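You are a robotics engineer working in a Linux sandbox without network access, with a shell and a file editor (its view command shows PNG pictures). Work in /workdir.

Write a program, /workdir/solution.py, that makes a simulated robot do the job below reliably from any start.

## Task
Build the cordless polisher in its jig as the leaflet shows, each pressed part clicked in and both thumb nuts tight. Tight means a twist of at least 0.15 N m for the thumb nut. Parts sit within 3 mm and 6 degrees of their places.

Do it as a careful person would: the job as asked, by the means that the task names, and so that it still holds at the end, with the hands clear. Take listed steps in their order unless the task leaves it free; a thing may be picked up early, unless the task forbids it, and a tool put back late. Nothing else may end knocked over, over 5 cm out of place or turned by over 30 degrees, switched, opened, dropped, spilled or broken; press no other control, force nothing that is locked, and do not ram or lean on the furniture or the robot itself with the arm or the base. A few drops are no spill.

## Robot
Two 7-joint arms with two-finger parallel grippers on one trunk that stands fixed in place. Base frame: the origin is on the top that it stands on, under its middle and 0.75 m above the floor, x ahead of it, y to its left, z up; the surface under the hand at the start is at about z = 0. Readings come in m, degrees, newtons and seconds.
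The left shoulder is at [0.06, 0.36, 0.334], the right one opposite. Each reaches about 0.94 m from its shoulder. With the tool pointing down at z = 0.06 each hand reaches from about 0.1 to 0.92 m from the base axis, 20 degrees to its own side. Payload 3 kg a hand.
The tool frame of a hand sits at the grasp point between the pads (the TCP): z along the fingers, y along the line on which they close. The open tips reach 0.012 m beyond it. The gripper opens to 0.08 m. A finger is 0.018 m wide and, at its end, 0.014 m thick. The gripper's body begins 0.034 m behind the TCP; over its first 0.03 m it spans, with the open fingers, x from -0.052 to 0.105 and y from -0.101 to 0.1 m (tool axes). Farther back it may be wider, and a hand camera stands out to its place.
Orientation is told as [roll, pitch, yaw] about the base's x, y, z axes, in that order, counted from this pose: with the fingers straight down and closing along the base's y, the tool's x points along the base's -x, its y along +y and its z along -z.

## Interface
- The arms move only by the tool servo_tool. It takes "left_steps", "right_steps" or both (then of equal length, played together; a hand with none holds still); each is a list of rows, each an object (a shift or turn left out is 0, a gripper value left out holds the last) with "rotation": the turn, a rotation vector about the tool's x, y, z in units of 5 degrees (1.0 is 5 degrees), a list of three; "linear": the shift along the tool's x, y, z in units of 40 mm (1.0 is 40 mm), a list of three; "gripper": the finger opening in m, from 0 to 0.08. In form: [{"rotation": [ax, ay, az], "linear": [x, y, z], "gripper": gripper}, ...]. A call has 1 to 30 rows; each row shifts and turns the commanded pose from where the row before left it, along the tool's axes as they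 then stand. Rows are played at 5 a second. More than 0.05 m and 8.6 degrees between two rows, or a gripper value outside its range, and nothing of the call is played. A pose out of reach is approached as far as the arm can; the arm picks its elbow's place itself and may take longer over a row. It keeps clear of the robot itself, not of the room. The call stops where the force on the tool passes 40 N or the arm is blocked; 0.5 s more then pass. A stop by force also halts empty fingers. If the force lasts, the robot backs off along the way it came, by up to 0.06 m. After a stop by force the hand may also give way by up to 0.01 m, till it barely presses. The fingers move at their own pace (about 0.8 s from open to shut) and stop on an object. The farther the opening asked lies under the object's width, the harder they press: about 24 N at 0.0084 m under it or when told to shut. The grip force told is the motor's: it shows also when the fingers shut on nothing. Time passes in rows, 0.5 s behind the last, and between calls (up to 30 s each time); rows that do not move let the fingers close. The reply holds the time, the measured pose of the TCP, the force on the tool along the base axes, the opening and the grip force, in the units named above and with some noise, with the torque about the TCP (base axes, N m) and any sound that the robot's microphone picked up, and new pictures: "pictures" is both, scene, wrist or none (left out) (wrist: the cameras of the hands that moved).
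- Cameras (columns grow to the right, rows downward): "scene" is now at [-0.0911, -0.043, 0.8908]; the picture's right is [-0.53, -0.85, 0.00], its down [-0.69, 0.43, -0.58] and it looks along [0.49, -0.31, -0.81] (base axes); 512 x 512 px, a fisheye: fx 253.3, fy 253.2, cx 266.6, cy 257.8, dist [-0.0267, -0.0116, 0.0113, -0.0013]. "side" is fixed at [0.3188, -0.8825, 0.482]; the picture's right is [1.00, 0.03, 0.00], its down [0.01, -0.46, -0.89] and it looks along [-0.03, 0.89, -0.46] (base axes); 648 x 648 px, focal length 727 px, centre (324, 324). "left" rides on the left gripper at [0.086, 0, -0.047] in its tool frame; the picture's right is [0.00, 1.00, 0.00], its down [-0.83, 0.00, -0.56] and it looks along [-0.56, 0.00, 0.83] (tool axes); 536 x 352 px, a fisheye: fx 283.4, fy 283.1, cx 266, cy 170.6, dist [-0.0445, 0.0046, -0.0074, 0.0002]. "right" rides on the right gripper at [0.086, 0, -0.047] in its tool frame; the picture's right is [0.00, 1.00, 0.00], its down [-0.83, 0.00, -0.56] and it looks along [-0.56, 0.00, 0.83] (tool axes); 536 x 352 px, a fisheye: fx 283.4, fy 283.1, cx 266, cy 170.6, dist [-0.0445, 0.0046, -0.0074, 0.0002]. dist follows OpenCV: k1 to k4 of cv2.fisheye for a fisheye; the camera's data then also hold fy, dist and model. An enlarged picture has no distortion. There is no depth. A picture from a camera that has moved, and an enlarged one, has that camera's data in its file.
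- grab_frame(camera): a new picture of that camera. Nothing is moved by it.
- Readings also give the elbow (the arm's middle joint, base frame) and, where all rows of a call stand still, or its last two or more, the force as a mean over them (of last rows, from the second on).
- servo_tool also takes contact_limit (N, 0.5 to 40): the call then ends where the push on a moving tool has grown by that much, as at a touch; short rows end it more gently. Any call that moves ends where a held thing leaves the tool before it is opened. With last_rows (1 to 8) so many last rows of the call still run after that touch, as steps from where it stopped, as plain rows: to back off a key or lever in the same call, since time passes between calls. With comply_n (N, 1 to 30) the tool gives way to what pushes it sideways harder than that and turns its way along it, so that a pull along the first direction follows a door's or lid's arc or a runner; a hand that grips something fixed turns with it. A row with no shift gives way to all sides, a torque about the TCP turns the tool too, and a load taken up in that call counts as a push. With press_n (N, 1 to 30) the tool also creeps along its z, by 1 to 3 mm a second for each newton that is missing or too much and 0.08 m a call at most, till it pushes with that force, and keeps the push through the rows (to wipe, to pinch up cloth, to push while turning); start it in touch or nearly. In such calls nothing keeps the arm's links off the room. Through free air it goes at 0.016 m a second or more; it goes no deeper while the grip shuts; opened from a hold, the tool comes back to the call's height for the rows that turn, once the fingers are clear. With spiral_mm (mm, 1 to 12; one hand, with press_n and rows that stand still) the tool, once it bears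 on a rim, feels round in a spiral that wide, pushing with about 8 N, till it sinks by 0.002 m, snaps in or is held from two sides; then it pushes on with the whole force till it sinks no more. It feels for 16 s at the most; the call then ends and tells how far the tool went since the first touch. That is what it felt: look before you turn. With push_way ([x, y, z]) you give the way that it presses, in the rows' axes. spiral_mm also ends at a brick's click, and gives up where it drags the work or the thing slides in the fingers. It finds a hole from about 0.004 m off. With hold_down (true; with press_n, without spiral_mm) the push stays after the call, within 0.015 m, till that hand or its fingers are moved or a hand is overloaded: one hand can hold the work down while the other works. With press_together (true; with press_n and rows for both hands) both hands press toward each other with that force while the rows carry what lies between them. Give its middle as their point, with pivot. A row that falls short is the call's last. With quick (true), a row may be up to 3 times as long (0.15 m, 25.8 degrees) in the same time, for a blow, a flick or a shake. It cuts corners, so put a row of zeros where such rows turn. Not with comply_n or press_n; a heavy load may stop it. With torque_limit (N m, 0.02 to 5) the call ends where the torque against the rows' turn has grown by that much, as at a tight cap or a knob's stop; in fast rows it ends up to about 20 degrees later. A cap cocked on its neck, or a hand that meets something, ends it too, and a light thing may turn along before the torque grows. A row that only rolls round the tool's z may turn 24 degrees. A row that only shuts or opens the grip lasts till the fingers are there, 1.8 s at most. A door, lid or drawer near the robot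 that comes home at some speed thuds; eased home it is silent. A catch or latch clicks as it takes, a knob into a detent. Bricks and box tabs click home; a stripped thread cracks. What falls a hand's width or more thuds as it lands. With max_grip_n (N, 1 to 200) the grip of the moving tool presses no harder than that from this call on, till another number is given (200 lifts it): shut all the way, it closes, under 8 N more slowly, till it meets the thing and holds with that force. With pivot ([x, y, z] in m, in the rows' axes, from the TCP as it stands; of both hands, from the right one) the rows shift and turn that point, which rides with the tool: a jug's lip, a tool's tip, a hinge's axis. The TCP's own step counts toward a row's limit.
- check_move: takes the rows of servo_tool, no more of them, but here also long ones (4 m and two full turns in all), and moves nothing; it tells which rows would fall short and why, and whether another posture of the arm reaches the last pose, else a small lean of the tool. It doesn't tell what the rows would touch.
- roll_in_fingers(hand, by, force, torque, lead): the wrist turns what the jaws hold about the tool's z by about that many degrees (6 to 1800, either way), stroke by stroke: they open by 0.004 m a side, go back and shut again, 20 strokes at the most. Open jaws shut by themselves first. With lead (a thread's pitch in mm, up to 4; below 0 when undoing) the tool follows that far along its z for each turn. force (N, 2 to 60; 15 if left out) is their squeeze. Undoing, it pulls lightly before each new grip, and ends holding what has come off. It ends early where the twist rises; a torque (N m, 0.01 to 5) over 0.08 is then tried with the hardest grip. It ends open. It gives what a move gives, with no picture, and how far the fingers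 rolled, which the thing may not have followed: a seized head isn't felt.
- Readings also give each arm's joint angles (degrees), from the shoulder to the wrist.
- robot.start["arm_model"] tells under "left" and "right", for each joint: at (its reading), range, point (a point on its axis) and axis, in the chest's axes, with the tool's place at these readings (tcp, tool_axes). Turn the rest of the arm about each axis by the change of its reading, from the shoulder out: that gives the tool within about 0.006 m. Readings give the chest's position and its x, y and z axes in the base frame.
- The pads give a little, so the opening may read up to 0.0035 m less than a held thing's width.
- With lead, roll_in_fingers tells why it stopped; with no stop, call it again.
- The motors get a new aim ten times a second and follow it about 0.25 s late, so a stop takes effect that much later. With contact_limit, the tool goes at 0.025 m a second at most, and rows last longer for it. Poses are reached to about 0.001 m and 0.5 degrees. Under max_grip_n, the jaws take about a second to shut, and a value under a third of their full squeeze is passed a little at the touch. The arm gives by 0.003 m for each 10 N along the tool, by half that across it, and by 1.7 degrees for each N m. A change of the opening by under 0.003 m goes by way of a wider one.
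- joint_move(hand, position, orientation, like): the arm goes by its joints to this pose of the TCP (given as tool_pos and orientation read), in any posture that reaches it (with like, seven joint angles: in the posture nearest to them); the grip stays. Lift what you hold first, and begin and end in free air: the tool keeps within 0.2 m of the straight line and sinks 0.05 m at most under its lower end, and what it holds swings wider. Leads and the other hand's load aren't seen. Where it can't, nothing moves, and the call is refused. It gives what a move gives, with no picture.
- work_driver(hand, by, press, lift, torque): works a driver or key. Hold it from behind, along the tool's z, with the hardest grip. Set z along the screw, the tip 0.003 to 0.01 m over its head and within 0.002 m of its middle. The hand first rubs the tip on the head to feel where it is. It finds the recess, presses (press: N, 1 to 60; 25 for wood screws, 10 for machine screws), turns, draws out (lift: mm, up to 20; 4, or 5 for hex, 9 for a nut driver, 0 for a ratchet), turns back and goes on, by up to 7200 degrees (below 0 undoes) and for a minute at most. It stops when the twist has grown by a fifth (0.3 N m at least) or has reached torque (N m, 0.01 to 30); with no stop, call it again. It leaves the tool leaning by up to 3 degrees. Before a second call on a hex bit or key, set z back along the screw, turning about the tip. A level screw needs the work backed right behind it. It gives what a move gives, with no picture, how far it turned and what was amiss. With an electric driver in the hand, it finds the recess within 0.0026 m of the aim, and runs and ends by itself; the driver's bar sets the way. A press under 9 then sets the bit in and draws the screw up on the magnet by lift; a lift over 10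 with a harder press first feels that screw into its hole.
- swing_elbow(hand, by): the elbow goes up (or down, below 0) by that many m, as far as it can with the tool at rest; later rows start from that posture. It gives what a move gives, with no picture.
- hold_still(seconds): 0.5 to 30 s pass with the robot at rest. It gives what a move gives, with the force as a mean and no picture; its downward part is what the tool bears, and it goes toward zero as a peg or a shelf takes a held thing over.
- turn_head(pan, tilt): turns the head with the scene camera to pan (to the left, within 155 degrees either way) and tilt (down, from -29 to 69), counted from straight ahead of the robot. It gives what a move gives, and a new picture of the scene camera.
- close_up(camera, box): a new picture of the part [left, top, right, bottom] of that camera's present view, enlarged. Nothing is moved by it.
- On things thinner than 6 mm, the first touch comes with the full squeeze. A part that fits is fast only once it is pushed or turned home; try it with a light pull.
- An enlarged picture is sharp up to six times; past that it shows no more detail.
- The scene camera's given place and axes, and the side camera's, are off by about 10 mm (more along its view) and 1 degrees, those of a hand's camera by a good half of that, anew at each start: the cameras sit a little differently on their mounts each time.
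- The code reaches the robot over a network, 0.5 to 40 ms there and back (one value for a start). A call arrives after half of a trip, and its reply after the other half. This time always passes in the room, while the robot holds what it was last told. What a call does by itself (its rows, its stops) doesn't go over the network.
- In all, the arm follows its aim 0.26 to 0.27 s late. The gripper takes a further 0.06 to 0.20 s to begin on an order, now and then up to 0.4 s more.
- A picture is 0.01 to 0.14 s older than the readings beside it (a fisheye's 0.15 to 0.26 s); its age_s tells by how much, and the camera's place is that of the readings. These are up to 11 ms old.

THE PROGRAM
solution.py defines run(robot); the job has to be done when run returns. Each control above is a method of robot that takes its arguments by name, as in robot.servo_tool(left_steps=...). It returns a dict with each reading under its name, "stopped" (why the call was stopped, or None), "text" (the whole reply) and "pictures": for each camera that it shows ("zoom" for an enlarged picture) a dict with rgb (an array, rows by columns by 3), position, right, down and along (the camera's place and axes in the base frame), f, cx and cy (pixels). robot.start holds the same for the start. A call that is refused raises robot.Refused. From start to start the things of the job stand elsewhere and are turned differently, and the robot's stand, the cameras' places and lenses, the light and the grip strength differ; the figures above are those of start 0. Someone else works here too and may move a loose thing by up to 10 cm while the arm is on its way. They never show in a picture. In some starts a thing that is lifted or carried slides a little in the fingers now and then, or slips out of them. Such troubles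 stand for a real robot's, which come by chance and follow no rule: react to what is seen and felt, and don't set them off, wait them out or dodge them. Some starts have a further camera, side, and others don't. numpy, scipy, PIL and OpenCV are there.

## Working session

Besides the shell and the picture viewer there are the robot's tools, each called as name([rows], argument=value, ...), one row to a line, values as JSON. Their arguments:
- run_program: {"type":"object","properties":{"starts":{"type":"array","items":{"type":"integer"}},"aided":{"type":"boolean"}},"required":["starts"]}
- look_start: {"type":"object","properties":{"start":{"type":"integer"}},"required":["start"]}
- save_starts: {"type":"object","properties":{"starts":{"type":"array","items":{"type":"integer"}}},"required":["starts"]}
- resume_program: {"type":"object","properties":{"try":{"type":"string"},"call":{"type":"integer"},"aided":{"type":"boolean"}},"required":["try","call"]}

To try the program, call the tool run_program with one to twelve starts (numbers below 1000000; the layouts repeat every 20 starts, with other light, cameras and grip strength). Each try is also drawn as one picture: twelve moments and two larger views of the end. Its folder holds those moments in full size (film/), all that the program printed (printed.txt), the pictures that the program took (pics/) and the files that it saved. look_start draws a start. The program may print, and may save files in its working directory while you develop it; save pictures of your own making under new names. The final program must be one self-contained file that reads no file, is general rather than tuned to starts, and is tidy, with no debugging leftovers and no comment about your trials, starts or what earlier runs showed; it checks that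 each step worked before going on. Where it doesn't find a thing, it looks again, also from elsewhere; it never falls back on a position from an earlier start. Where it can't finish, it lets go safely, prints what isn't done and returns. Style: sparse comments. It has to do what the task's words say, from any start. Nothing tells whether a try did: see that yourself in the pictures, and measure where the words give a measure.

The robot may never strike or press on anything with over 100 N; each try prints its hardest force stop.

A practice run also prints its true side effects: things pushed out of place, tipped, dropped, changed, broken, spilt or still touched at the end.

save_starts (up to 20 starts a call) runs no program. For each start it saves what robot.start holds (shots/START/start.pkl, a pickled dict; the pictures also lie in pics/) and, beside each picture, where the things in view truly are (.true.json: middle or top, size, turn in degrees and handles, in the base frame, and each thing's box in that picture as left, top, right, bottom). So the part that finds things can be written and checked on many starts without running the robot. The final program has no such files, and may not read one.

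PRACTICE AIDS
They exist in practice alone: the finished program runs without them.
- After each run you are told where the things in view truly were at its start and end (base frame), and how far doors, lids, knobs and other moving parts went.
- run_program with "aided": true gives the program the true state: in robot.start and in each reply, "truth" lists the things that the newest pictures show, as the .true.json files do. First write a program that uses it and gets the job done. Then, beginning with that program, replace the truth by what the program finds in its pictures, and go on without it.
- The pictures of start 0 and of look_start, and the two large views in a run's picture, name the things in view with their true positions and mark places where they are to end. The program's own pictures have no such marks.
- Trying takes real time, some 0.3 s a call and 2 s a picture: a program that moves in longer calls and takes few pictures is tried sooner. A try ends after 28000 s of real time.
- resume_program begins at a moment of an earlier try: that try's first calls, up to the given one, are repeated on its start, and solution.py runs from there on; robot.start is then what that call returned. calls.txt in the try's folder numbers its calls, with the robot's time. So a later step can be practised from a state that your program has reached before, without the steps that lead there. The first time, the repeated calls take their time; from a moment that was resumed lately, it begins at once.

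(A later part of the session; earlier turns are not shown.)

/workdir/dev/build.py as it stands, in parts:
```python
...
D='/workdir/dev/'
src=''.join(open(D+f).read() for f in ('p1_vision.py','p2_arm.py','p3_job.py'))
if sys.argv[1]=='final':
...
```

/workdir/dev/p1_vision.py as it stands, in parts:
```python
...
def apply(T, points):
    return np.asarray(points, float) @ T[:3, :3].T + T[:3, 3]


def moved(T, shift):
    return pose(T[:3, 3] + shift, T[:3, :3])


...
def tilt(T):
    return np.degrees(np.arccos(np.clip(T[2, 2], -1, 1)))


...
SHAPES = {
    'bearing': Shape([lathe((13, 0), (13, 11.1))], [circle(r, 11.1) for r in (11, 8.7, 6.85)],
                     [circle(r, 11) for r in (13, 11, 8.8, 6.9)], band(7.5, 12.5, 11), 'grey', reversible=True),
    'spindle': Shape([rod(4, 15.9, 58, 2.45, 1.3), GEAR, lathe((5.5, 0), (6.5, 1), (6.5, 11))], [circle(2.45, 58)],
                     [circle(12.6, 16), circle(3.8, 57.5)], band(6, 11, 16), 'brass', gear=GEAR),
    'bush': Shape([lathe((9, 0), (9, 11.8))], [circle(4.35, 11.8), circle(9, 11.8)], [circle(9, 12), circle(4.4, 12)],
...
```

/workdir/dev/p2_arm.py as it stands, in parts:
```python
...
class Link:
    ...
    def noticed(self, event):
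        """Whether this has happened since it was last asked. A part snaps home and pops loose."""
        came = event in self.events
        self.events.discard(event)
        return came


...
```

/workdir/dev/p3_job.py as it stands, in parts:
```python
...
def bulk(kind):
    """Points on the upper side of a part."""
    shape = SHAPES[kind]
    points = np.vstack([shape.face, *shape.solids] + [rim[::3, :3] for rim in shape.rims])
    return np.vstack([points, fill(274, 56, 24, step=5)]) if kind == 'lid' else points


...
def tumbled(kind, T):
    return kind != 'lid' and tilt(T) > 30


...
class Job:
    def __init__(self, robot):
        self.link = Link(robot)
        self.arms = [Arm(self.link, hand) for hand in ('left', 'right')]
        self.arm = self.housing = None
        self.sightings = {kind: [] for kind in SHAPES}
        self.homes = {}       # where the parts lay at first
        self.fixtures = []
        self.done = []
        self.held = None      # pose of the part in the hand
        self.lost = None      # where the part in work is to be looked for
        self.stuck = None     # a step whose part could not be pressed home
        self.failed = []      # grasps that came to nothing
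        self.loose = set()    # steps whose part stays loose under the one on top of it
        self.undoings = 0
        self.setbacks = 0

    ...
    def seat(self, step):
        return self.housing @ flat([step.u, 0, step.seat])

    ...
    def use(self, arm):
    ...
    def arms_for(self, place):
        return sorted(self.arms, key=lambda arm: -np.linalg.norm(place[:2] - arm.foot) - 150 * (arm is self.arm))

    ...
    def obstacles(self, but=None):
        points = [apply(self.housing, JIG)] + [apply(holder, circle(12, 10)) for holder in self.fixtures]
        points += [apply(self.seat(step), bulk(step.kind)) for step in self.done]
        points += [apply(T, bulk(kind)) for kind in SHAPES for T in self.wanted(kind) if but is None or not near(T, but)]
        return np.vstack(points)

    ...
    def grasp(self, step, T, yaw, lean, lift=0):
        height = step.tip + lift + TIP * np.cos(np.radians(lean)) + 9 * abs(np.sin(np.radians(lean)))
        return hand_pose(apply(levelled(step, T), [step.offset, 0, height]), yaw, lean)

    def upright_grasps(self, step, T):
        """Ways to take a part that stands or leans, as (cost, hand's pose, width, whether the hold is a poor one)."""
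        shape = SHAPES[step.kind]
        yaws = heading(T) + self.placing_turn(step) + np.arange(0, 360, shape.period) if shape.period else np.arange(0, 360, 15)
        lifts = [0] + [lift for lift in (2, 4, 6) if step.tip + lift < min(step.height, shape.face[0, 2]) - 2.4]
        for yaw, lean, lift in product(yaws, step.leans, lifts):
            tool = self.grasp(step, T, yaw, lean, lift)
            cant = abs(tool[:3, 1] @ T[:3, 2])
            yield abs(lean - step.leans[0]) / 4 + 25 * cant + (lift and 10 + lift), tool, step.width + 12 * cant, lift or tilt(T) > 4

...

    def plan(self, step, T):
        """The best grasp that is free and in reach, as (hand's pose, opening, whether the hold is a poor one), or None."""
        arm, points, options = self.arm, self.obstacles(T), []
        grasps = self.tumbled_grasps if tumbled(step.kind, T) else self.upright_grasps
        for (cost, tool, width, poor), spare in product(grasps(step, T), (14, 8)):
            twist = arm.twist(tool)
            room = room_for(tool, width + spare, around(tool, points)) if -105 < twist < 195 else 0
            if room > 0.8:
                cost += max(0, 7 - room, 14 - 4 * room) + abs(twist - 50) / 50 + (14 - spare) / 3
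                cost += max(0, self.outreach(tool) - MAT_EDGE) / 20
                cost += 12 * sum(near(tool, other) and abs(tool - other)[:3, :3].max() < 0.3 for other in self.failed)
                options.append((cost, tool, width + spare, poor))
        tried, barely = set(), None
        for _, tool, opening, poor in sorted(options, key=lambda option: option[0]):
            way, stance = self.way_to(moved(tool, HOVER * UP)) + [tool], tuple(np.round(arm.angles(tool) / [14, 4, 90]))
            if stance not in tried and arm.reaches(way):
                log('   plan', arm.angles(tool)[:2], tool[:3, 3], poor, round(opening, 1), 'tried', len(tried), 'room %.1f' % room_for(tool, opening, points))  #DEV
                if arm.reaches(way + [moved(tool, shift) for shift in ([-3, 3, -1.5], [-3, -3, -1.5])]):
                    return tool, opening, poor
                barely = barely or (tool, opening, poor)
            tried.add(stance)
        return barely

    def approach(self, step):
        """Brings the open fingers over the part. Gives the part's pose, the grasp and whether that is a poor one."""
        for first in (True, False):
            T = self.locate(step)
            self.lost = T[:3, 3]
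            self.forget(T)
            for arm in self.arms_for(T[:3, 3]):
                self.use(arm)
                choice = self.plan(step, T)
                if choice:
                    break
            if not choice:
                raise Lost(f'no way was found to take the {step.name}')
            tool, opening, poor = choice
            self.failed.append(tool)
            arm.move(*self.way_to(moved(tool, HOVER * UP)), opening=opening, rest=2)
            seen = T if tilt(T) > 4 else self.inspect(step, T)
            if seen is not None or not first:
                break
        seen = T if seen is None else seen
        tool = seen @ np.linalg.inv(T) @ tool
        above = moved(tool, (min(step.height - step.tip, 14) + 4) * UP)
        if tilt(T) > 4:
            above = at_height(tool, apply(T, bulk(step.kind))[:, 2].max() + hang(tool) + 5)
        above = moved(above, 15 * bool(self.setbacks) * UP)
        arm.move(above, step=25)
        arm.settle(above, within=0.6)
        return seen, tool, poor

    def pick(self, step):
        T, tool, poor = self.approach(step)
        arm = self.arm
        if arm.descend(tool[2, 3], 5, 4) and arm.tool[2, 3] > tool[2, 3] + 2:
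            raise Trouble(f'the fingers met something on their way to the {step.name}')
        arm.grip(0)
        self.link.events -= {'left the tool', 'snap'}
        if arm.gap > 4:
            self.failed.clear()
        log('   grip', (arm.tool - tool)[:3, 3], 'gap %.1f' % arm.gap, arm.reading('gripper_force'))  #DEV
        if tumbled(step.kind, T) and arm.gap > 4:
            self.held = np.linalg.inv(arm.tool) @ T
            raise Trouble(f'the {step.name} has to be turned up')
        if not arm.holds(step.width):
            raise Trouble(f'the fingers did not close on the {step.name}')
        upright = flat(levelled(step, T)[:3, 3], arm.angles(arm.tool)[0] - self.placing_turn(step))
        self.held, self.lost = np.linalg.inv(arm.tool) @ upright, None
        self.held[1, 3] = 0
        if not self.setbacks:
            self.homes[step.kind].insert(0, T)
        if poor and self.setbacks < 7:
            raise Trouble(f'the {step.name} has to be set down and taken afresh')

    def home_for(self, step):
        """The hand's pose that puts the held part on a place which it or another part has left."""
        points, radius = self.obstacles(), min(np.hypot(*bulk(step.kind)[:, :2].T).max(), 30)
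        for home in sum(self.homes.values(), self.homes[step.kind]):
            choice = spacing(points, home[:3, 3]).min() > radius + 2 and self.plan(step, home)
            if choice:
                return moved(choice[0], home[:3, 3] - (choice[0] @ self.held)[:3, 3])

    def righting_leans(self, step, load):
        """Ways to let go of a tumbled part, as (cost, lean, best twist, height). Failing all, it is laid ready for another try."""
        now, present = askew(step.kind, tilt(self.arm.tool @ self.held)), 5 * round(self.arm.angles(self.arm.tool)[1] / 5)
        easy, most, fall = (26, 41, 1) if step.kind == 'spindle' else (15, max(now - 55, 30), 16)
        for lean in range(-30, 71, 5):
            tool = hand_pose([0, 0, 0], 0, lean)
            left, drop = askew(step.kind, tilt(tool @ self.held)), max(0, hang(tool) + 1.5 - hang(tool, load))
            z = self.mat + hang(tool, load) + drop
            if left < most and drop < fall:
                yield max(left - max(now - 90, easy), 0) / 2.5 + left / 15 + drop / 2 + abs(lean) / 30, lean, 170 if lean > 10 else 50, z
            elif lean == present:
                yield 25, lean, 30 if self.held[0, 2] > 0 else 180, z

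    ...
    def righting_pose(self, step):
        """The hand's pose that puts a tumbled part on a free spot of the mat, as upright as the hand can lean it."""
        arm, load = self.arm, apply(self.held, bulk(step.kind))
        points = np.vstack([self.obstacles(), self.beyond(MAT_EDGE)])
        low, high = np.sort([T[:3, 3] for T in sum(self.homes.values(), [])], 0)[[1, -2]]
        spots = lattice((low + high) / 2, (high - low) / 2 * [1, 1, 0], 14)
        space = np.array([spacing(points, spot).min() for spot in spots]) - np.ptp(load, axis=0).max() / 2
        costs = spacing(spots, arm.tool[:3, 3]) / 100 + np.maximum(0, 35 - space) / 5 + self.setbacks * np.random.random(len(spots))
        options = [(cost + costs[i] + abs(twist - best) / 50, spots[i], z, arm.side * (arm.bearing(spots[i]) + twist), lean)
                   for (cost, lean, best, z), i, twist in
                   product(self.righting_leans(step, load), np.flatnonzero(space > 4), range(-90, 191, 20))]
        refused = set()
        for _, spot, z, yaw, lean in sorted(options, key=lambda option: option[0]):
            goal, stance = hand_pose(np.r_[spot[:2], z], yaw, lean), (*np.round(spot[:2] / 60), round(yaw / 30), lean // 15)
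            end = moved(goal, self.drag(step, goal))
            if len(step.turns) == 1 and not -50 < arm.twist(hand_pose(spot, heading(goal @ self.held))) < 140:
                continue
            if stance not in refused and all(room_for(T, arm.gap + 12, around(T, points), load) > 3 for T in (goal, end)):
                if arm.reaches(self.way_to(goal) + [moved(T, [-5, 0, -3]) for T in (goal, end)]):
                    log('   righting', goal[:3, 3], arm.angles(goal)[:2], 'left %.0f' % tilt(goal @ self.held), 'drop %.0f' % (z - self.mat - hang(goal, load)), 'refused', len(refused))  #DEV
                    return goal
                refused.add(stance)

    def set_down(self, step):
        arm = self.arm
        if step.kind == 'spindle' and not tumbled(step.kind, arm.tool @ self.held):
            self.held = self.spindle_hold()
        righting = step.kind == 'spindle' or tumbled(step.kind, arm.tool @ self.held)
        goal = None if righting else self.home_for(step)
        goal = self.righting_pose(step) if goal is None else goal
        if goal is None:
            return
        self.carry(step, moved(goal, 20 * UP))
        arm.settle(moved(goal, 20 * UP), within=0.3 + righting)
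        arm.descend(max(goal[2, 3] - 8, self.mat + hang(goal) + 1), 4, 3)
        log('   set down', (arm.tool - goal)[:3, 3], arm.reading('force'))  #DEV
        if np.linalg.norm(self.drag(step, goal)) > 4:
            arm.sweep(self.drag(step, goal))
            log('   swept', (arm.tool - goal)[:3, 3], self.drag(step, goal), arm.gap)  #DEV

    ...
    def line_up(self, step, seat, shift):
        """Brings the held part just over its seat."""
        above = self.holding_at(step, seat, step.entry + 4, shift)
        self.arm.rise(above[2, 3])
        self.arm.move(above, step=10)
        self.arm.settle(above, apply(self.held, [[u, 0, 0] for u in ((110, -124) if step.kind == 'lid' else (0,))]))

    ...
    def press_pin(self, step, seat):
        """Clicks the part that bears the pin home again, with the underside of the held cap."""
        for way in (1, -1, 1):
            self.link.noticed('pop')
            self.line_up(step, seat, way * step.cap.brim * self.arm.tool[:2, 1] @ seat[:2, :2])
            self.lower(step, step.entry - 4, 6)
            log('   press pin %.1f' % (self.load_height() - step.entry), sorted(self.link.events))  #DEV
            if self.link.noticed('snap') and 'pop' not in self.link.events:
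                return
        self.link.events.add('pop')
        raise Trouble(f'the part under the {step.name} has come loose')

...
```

```bash
cd /workdir; sed -n '/== backing/,$p' runs/054_start81/log.txt | grep -v "settle\|creep\|home in\|carry\|cand" | cut -c1-130 | head -90
```

```text
 873 == backing plate call 649
 890    pin 0.83 [1.06 0.35] [272.85  80.37]
 890    plan [-135.   -8.] [ 229.3  -345.31   27.13] False 64.0 tried 15 room 12.0
 894    inspect [(0.93, '[ 229.24 -345.38    5.8 ] 0.00', '')] [0.93 0.17]
 901    grip [-0.64 -0.62 -0.33] gap 49.0 21.7
 908    hold 0.97 [ 0.81 -0.12 -0.38] 
 919    *** heard: pop call 698
 919    thread plate [0. 0.] [-0.21  0.37] -1.8 False ['pop']
 924    *** heard: snap call 705
 924    press pin 0.2 ['snap']
 936    *** heard: pop call 720
 936    thread plate [ 0.   -0.25] [-0.51  0.15] -1.9 False ['pop']
 940    *** heard: snap call 724
 940    press pin 0.1 ['snap']
 948    thread plate [ 0.25 -0.25] [-0.19 -0.91] -0.4 True []
 949    *** heard: pop call 737
 962    *** heard: snap call 755
 962    thread plate [0.25 0.  ] [-0.01 -0.66] -0.2 True ['pop', 'snap']
 963    *** heard: pop call 756
 968    *** heard: snap call 762
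 968    press pin -0.0 ['pop', 'snap']
 975    press pin 0.0 []
 979    press pin -0.3 []
 979 TROUBLE the part under the backing plate has come loose
 979    plan [-135.    0.] [ 229.24 -345.38   26.  ] False 64.0 tried 1 room 12.0
 990    set down [0.75 0.07 1.53] [-0.1  0.9  1. ]
1008    hunt [ 230. -345.] 55 0.95 [ 230.99 -343.83    6.13] 0.00 tilt 0.0 
1022    tamp spindle 10 0.4 [0.8 0.6 0.6]
1025    pin 0.83 [-0.24 -0.14] [272.61  80.22]
1025    plan [-135.   -8.] [ 230.94 -343.96   27.13] False 64.0 tried 15 room 12.0
1029    inspect [(0.96, '[ 230.85 -343.95    5.8 ] 0.00', '')] [0.96 0.16]
1036    grip [ 0.65 -0.35  0.27] gap 48.7 22.0
1043    hold 0.75 [ 0.93 -0.11 -1.16] 
1052    *** heard: pop call 843
1052    thread plate [0. 0.] [-0.39 -0.43] -1.5 False ['pop']
1057    *** heard: snap call 849
1057    press pin 0.5 ['snap']
1070    *** heard: pop call 866
1070    thread plate [0. 0.] [0.13 0.51] -1.7 False ['pop']
1076    *** heard: snap call 873
1076    press pin 0.1 ['snap']
1088    *** heard: pop call 890
1088    thread plate [0. 0.] [-0.03  0.37] -2.0 False ['pop']
1093    *** heard: snap call 895
1093    press pin 0.1 ['snap']
1099    thread plate [ 0.25 -0.25] [ 0.37 -0.53] -2.1 False []
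1100    *** heard: pop call 905
1101 TROUBLE the backing plate is not in its place
1112    hunt [273.  80.] 55 0.95 [272.86  79.43  57.27] 89.99 tilt 1.8 
1116    pin 0.17 [-1.46 -0.87] [271.15  79.35]
1116    plan [-105.    0.] [272.86  79.43  77.47] False 64.0 tried 0 room 12.0
1118    inspect [(0.92, '[273.46  79.41  57.27] 89.99', '')] [0.92 0.19]
1124    grip [ 0.84 -0.91  0.53] gap 48.5 22.0
1126    hold 0.88 [-0.03 -0.01 -0.34] 
1133    *** heard: snap call 935
1133    press pin -0.1 ['snap']
1150    thread plate [0. 0.] [-0.94 -0.13] -0.9 True []
1158    thread plate [0. 0.] [-0.24  0.17] -1.7 False []
1162    placed 0.83 [-0.26 -0.5 ] 0.00 app 1.00 
1176    *** heard: snap call 990
1176    tap plate 15 1.1 [-0.1  0.4  0.7] ['snap']
1177 == polishing pad call 991
1179    pin 0.8 [-0.06 -0.78] [272.54  79.44]
1179    plan [-150.  -16.] [ 229.22 -430.03   28.01] False 70.0 tried 38 room 12.0
1183    SHORT [3.58 1.63 1.19] [ 65.8  65.7  17.7  50.4  -0.6  61.2 -76.9] ['t: 1183.0']
1183    inspect [(0.89, '[ 229.83 -429.86    5.8 ] 0.00', '')] [0.89 0.27]
1188    grip [-1.43 -0.34  0.69] gap 54.0 21.7
1196    hold 0.93 [ 0.08 -0.07 -0.59] 
1208    thread pad [0. 0.] [0.62 0.21] -0.1 False []
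1216    thread pad [0. 0.] [ 0.12 -0.04] -0.3 False []
1219    placed 0.72 [-0.14  0.22] 0.00 app 1.00 
1228    *** heard: snap call 1083
1228    tap pad 15 1.3 [-0.6  0.  -0.5] ['snap']
```

```bash
cd /workdir; nproc; cp -r dev dev_bak12; cd dev; cat > /tmp/e.py <<'E'
def r(a, b, n=1):
    global s
    assert s.count(a) == n, (a, s.count(a))
    s = s.replace(a, b)
s = open('p3_job.py').read()
r('''            self.link.noticed('pop')
            self.line_up(step, seat, way * step.cap.brim * self.arm.tool[:2, 1] @ seat[:2, :2])
''', '''            self.line_up(step, seat, way * step.cap.brim * self.arm.tool[:2, 1] @ seat[:2, :2])
            self.link.events -= {'pop', 'snap'}
''')
r('''        self.lost = None      # where''', '''        self.makeshift = False  # whether that hold is only good for moving the part
        self.lost = None      # where''')
for name in ("self.homes = {}       #", "self.held = None      #", "self.lost = None      #", "self.stuck = None     #", "self.failed = []      #", "self.loose = set()    #"):
    r(name, name[:-1] + "  #")
r(s[s.index("        for yaw, lean, lift in product(yaws, step.leans, lifts):"):s.index("        shape = SHAPES[step.kind]\n        core, body")],
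'''        for yaw, lean, lift, along in product(yaws, step.leans, lifts, range(-80, 81, 20) if step.kind == 'lid' else [0]):
            tool = moved(self.grasp(step, T, yaw, lean, lift), along * T[:3, 0])
            cant = abs(tool[:3, 1] @ T[:3, 2])
            cost = abs(lean - step.leans[0]) / 4 + 25 * cant + (lift and 10 + lift) + (along and 10 + abs(along) / 5)
            yield cost, tool, step.width + 12 * cant, lift or along or tilt(T) > 4

    def makeshift_grasps(self, step, T):
        """Ways to take a part that has tumbled or is hard to get at, so that it can be stood up elsewhere."""
''')
r("    def plan(self, step, T):", "    def plan(self, step, T, grasps):")
r("        grasps = self.tumbled_grasps if tumbled(step.kind, T) else self.upright_grasps\n", "")
r('''            for arm in self.arms_for(T[:3, 3]):
                self.use(arm)
                choice = self.plan(step, T)
''', '''            for self.makeshift, arm in product([True] if tumbled(step.kind, T) else [False, True], self.arms_for(T[:3, 3])):
                self.use(arm)
                choice = self.plan(step, T, self.makeshift_grasps if self.makeshift else self.upright_grasps)
''')
r('''            if tilt(T) > 4:
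                above = at_height''', '''            if tilt(T) > 4 or self.makeshift:
                above = at_height''')
r("        if tumbled(step.kind, T) and arm.gap > 4:", "        if self.makeshift and arm.gap > 4:")
r("has to be turned up')", "has to be stood up elsewhere')")
r(s[s.index("        points, radius = self.obstacles(), min("):s.index("    def righting_leans")],
'''        points, load = self.obstacles(), apply(self.held, bulk(step.kind))
        taken = cKDTree(points[:, :2])
        for home in sum(self.homes.values(), self.homes[step.kind]):
            free = taken.query(apply(home, bulk(step.kind))[:, :2])[0].min() > 2
            choice = free and self.plan(step, home, self.upright_grasps)
            if choice and not choice[2]:
                return moved(choice[0], home[:3, 3] - (choice[0] @ self.held)[:3, 3])

'''.replace("        points, load = self.obstacles(), apply(self.held, bulk(step.kind))\n        taken = cKDTree(points[:, :2])", "        taken = cKDTree(self.obstacles()[:, :2])"))
r('''        options = [(cost + costs[i]''', '''        costs += np.maximum(0, self.housing[0, 3] - 25 - spots[:, 0]) / 10  # close to the trunk few grasps are in reach
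        options = [(cost + costs[i]''')
r("        righting = step.kind == 'spindle' or tumbled(step.kind, arm.tool @ self.held)", "        righting = step.kind == 'spindle' or self.makeshift")
r("        if step.kind == 'spindle' and not tumbled(step.kind, arm.tool @ self.held):", "        if step.kind == 'spindle' and not self.makeshift:")
open('p3_job.py', 'w').write(s)
E
python /tmp/e.py; head -20 p1_vision.py; grep -n "tumbled_grasps\|self.plan(" p3_job.py
```

```text
2
"""Builds the cordless polisher. Lengths are in mm and angles in degrees, in the base frame."""
import time
from bisect import bisect
from dataclasses import dataclass
from itertools import islice, permutations, product

import cv2
import numpy as np
from scipy.spatial.transform import Rotation as Rot

UP = np.array([0.0, 0.0, 1.0])
DOWN = np.diag([-1.0, 1.0, -1.0])
TIP = 12.2
CAMERA_AT = np.array([86.0, 0.0, -47.0])
CAMERA_AXES = np.array([[0, 1, 0], [-0.8262, 0, -0.5633], [-0.5633, 0, 0.8262]]).T


# ---------------------------------------------------------------- geometry

def rot(axes, angles):
472:    def tumbled_grasps(self, step, T):
506:        grasps = self.tumbled_grasps if tumbled(step.kind, T) else self.upright_grasps
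534:                choice = self.plan(step, T)
582:            choice = spacing(points, home[:3, 3]).min() > radius + 2 and self.plan(step, home)Traceback (most recent call last):
  File "/tmp/e.py", line 34, in <module>
    r('''            if tilt(T) > 4:
    ~^^^^^^^^^^^^^^^^^^^^^^^^^^^^^^^
                    above = at_height''', '''            if tilt(T) > 4 or self.makeshift:
                    ^^^^^^^^^^^^^^^^^^^^^^^^^^^^^^^^^^^^^^^^^^^^^^^^^^^^^^^^^^^^^^^^^^^^^^
                    above = at_height''')
                    ^^^^^^^^^^^^^^^^^^^^^
  File "/tmp/e.py", line 3, in r
    assert s.count(a) == n, (a, s.count(a))
           ^^^^^^^^^^^^^^^
AssertionError: ('            if tilt(T) > 4:\n                above = at_height', 0)
```

```bash
cd /workdir/dev; cat /tmp/e.py; wc -l *.py
```

```text
def r(a, b, n=1):
    global s
    assert s.count(a) == n, (a, s.count(a))
    s = s.replace(a, b)
s = open('p3_job.py').read()
r('''            self.link.noticed('pop')
            self.line_up(step, seat, way * step.cap.brim * self.arm.tool[:2, 1] @ seat[:2, :2])
''', '''            self.line_up(step, seat, way * step.cap.brim * self.arm.tool[:2, 1] @ seat[:2, :2])
            self.link.events -= {'pop', 'snap'}
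''')
r('''        self.lost = None      # where''', '''        self.makeshift = False  # whether that hold is only good for moving the part
        self.lost = None      # where''')
for name in ("self.homes = {}       #", "self.held = None      #", "self.lost = None      #", "self.stuck = None     #", "self.failed = []      #", "self.loose = set()    #"):
    r(name, name[:-1] + "  #")
r(s[s.index("        for yaw, lean, lift in product(yaws, step.leans, lifts):"):s.index("        shape = SHAPES[step.kind]\n        core, body")],
'''        for yaw, lean, lift, along in product(yaws, step.leans, lifts, range(-80, 81, 20) if step.kind == 'lid' else [0]):
            tool = moved(self.grasp(step, T, yaw, lean, lift), along * T[:3, 0])
            cant = abs(tool[:3, 1] @ T[:3, 2])
            cost = abs(lean - step.leans[0]) / 4 + 25 * cant + (lift and 10 + lift) + (along and 10 + abs(along) / 5)
            yield cost, tool, step.width + 12 * cant, lift or along or tilt(T) > 4

    def makeshift_grasps(self, step, T):
        """Ways to take a part that has tumbled or is hard to get at, so that it can be stood up elsewhere."""
''')
r("    def plan(self, step, T):", "    def plan(self, step, T, grasps):")
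r("        grasps = self.tumbled_grasps if tumbled(step.kind, T) else self.upright_grasps\n", "")
r('''            for arm in self.arms_for(T[:3, 3]):
                self.use(arm)
                choice = self.plan(step, T)
''', '''            for self.makeshift, arm in product([True] if tumbled(step.kind, T) else [False, True], self.arms_for(T[:3, 3])):
                self.use(arm)
                choice = self.plan(step, T, self.makeshift_grasps if self.makeshift else self.upright_grasps)
''')
r('''            if tilt(T) > 4:
                above = at_height''', '''            if tilt(T) > 4 or self.makeshift:
                above = at_height''')
r("        if tumbled(step.kind, T) and arm.gap > 4:", "        if self.makeshift and arm.gap > 4:")
r("has to be turned up')", "has to be stood up elsewhere')")
r(s[s.index("        points, radius = self.obstacles(), min("):s.index("    def righting_leans")],
'''        points, load = self.obstacles(), apply(self.held, bulk(step.kind))
        taken = cKDTree(points[:, :2])
        for home in sum(self.homes.values(), self.homes[step.kind]):
            free = taken.query(apply(home, bulk(step.kind))[:, :2])[0].min() > 2
            choice = free and self.plan(step, home, self.upright_grasps)
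            if choice and not choice[2]:
                return moved(choice[0], home[:3, 3] - (choice[0] @ self.held)[:3, 3])

'''.replace("        points, load = self.obstacles(), apply(self.held, bulk(step.kind))\n        taken = cKDTree(points[:, :2])", "        taken = cKDTree(self.obstacles()[:, :2])"))
r('''        options = [(cost + costs[i]''', '''        costs += np.maximum(0, self.housing[0, 3] - 25 - spots[:, 0]) / 10  # close to the trunk few grasps are in reach
        options = [(cost + costs[i]''')
r("        righting = step.kind == 'spindle' or tumbled(step.kind, arm.tool @ self.held)", "        righting = step.kind == 'spindle' or self.makeshift")
r("        if step.kind == 'spindle' and not tumbled(step.kind, arm.tool @ self.held):", "        if step.kind == 'spindle' and not self.makeshift:")
open('p3_job.py', 'w').write(s)
    52 ba.py
    66 base.py
    24 build.py
     8 ed.py
     5 exp.py
    93 head_old.py
    31 kin.py
    74 mech.py
    13 mont.py
    44 opt.py
    70 p0_dev.py
   669 p1_vision.py
   287 p2_arm.py
  1098 p3_job.py
  2124 sol.py
    29 stats.py
    42 tv.py
  4729 total
```

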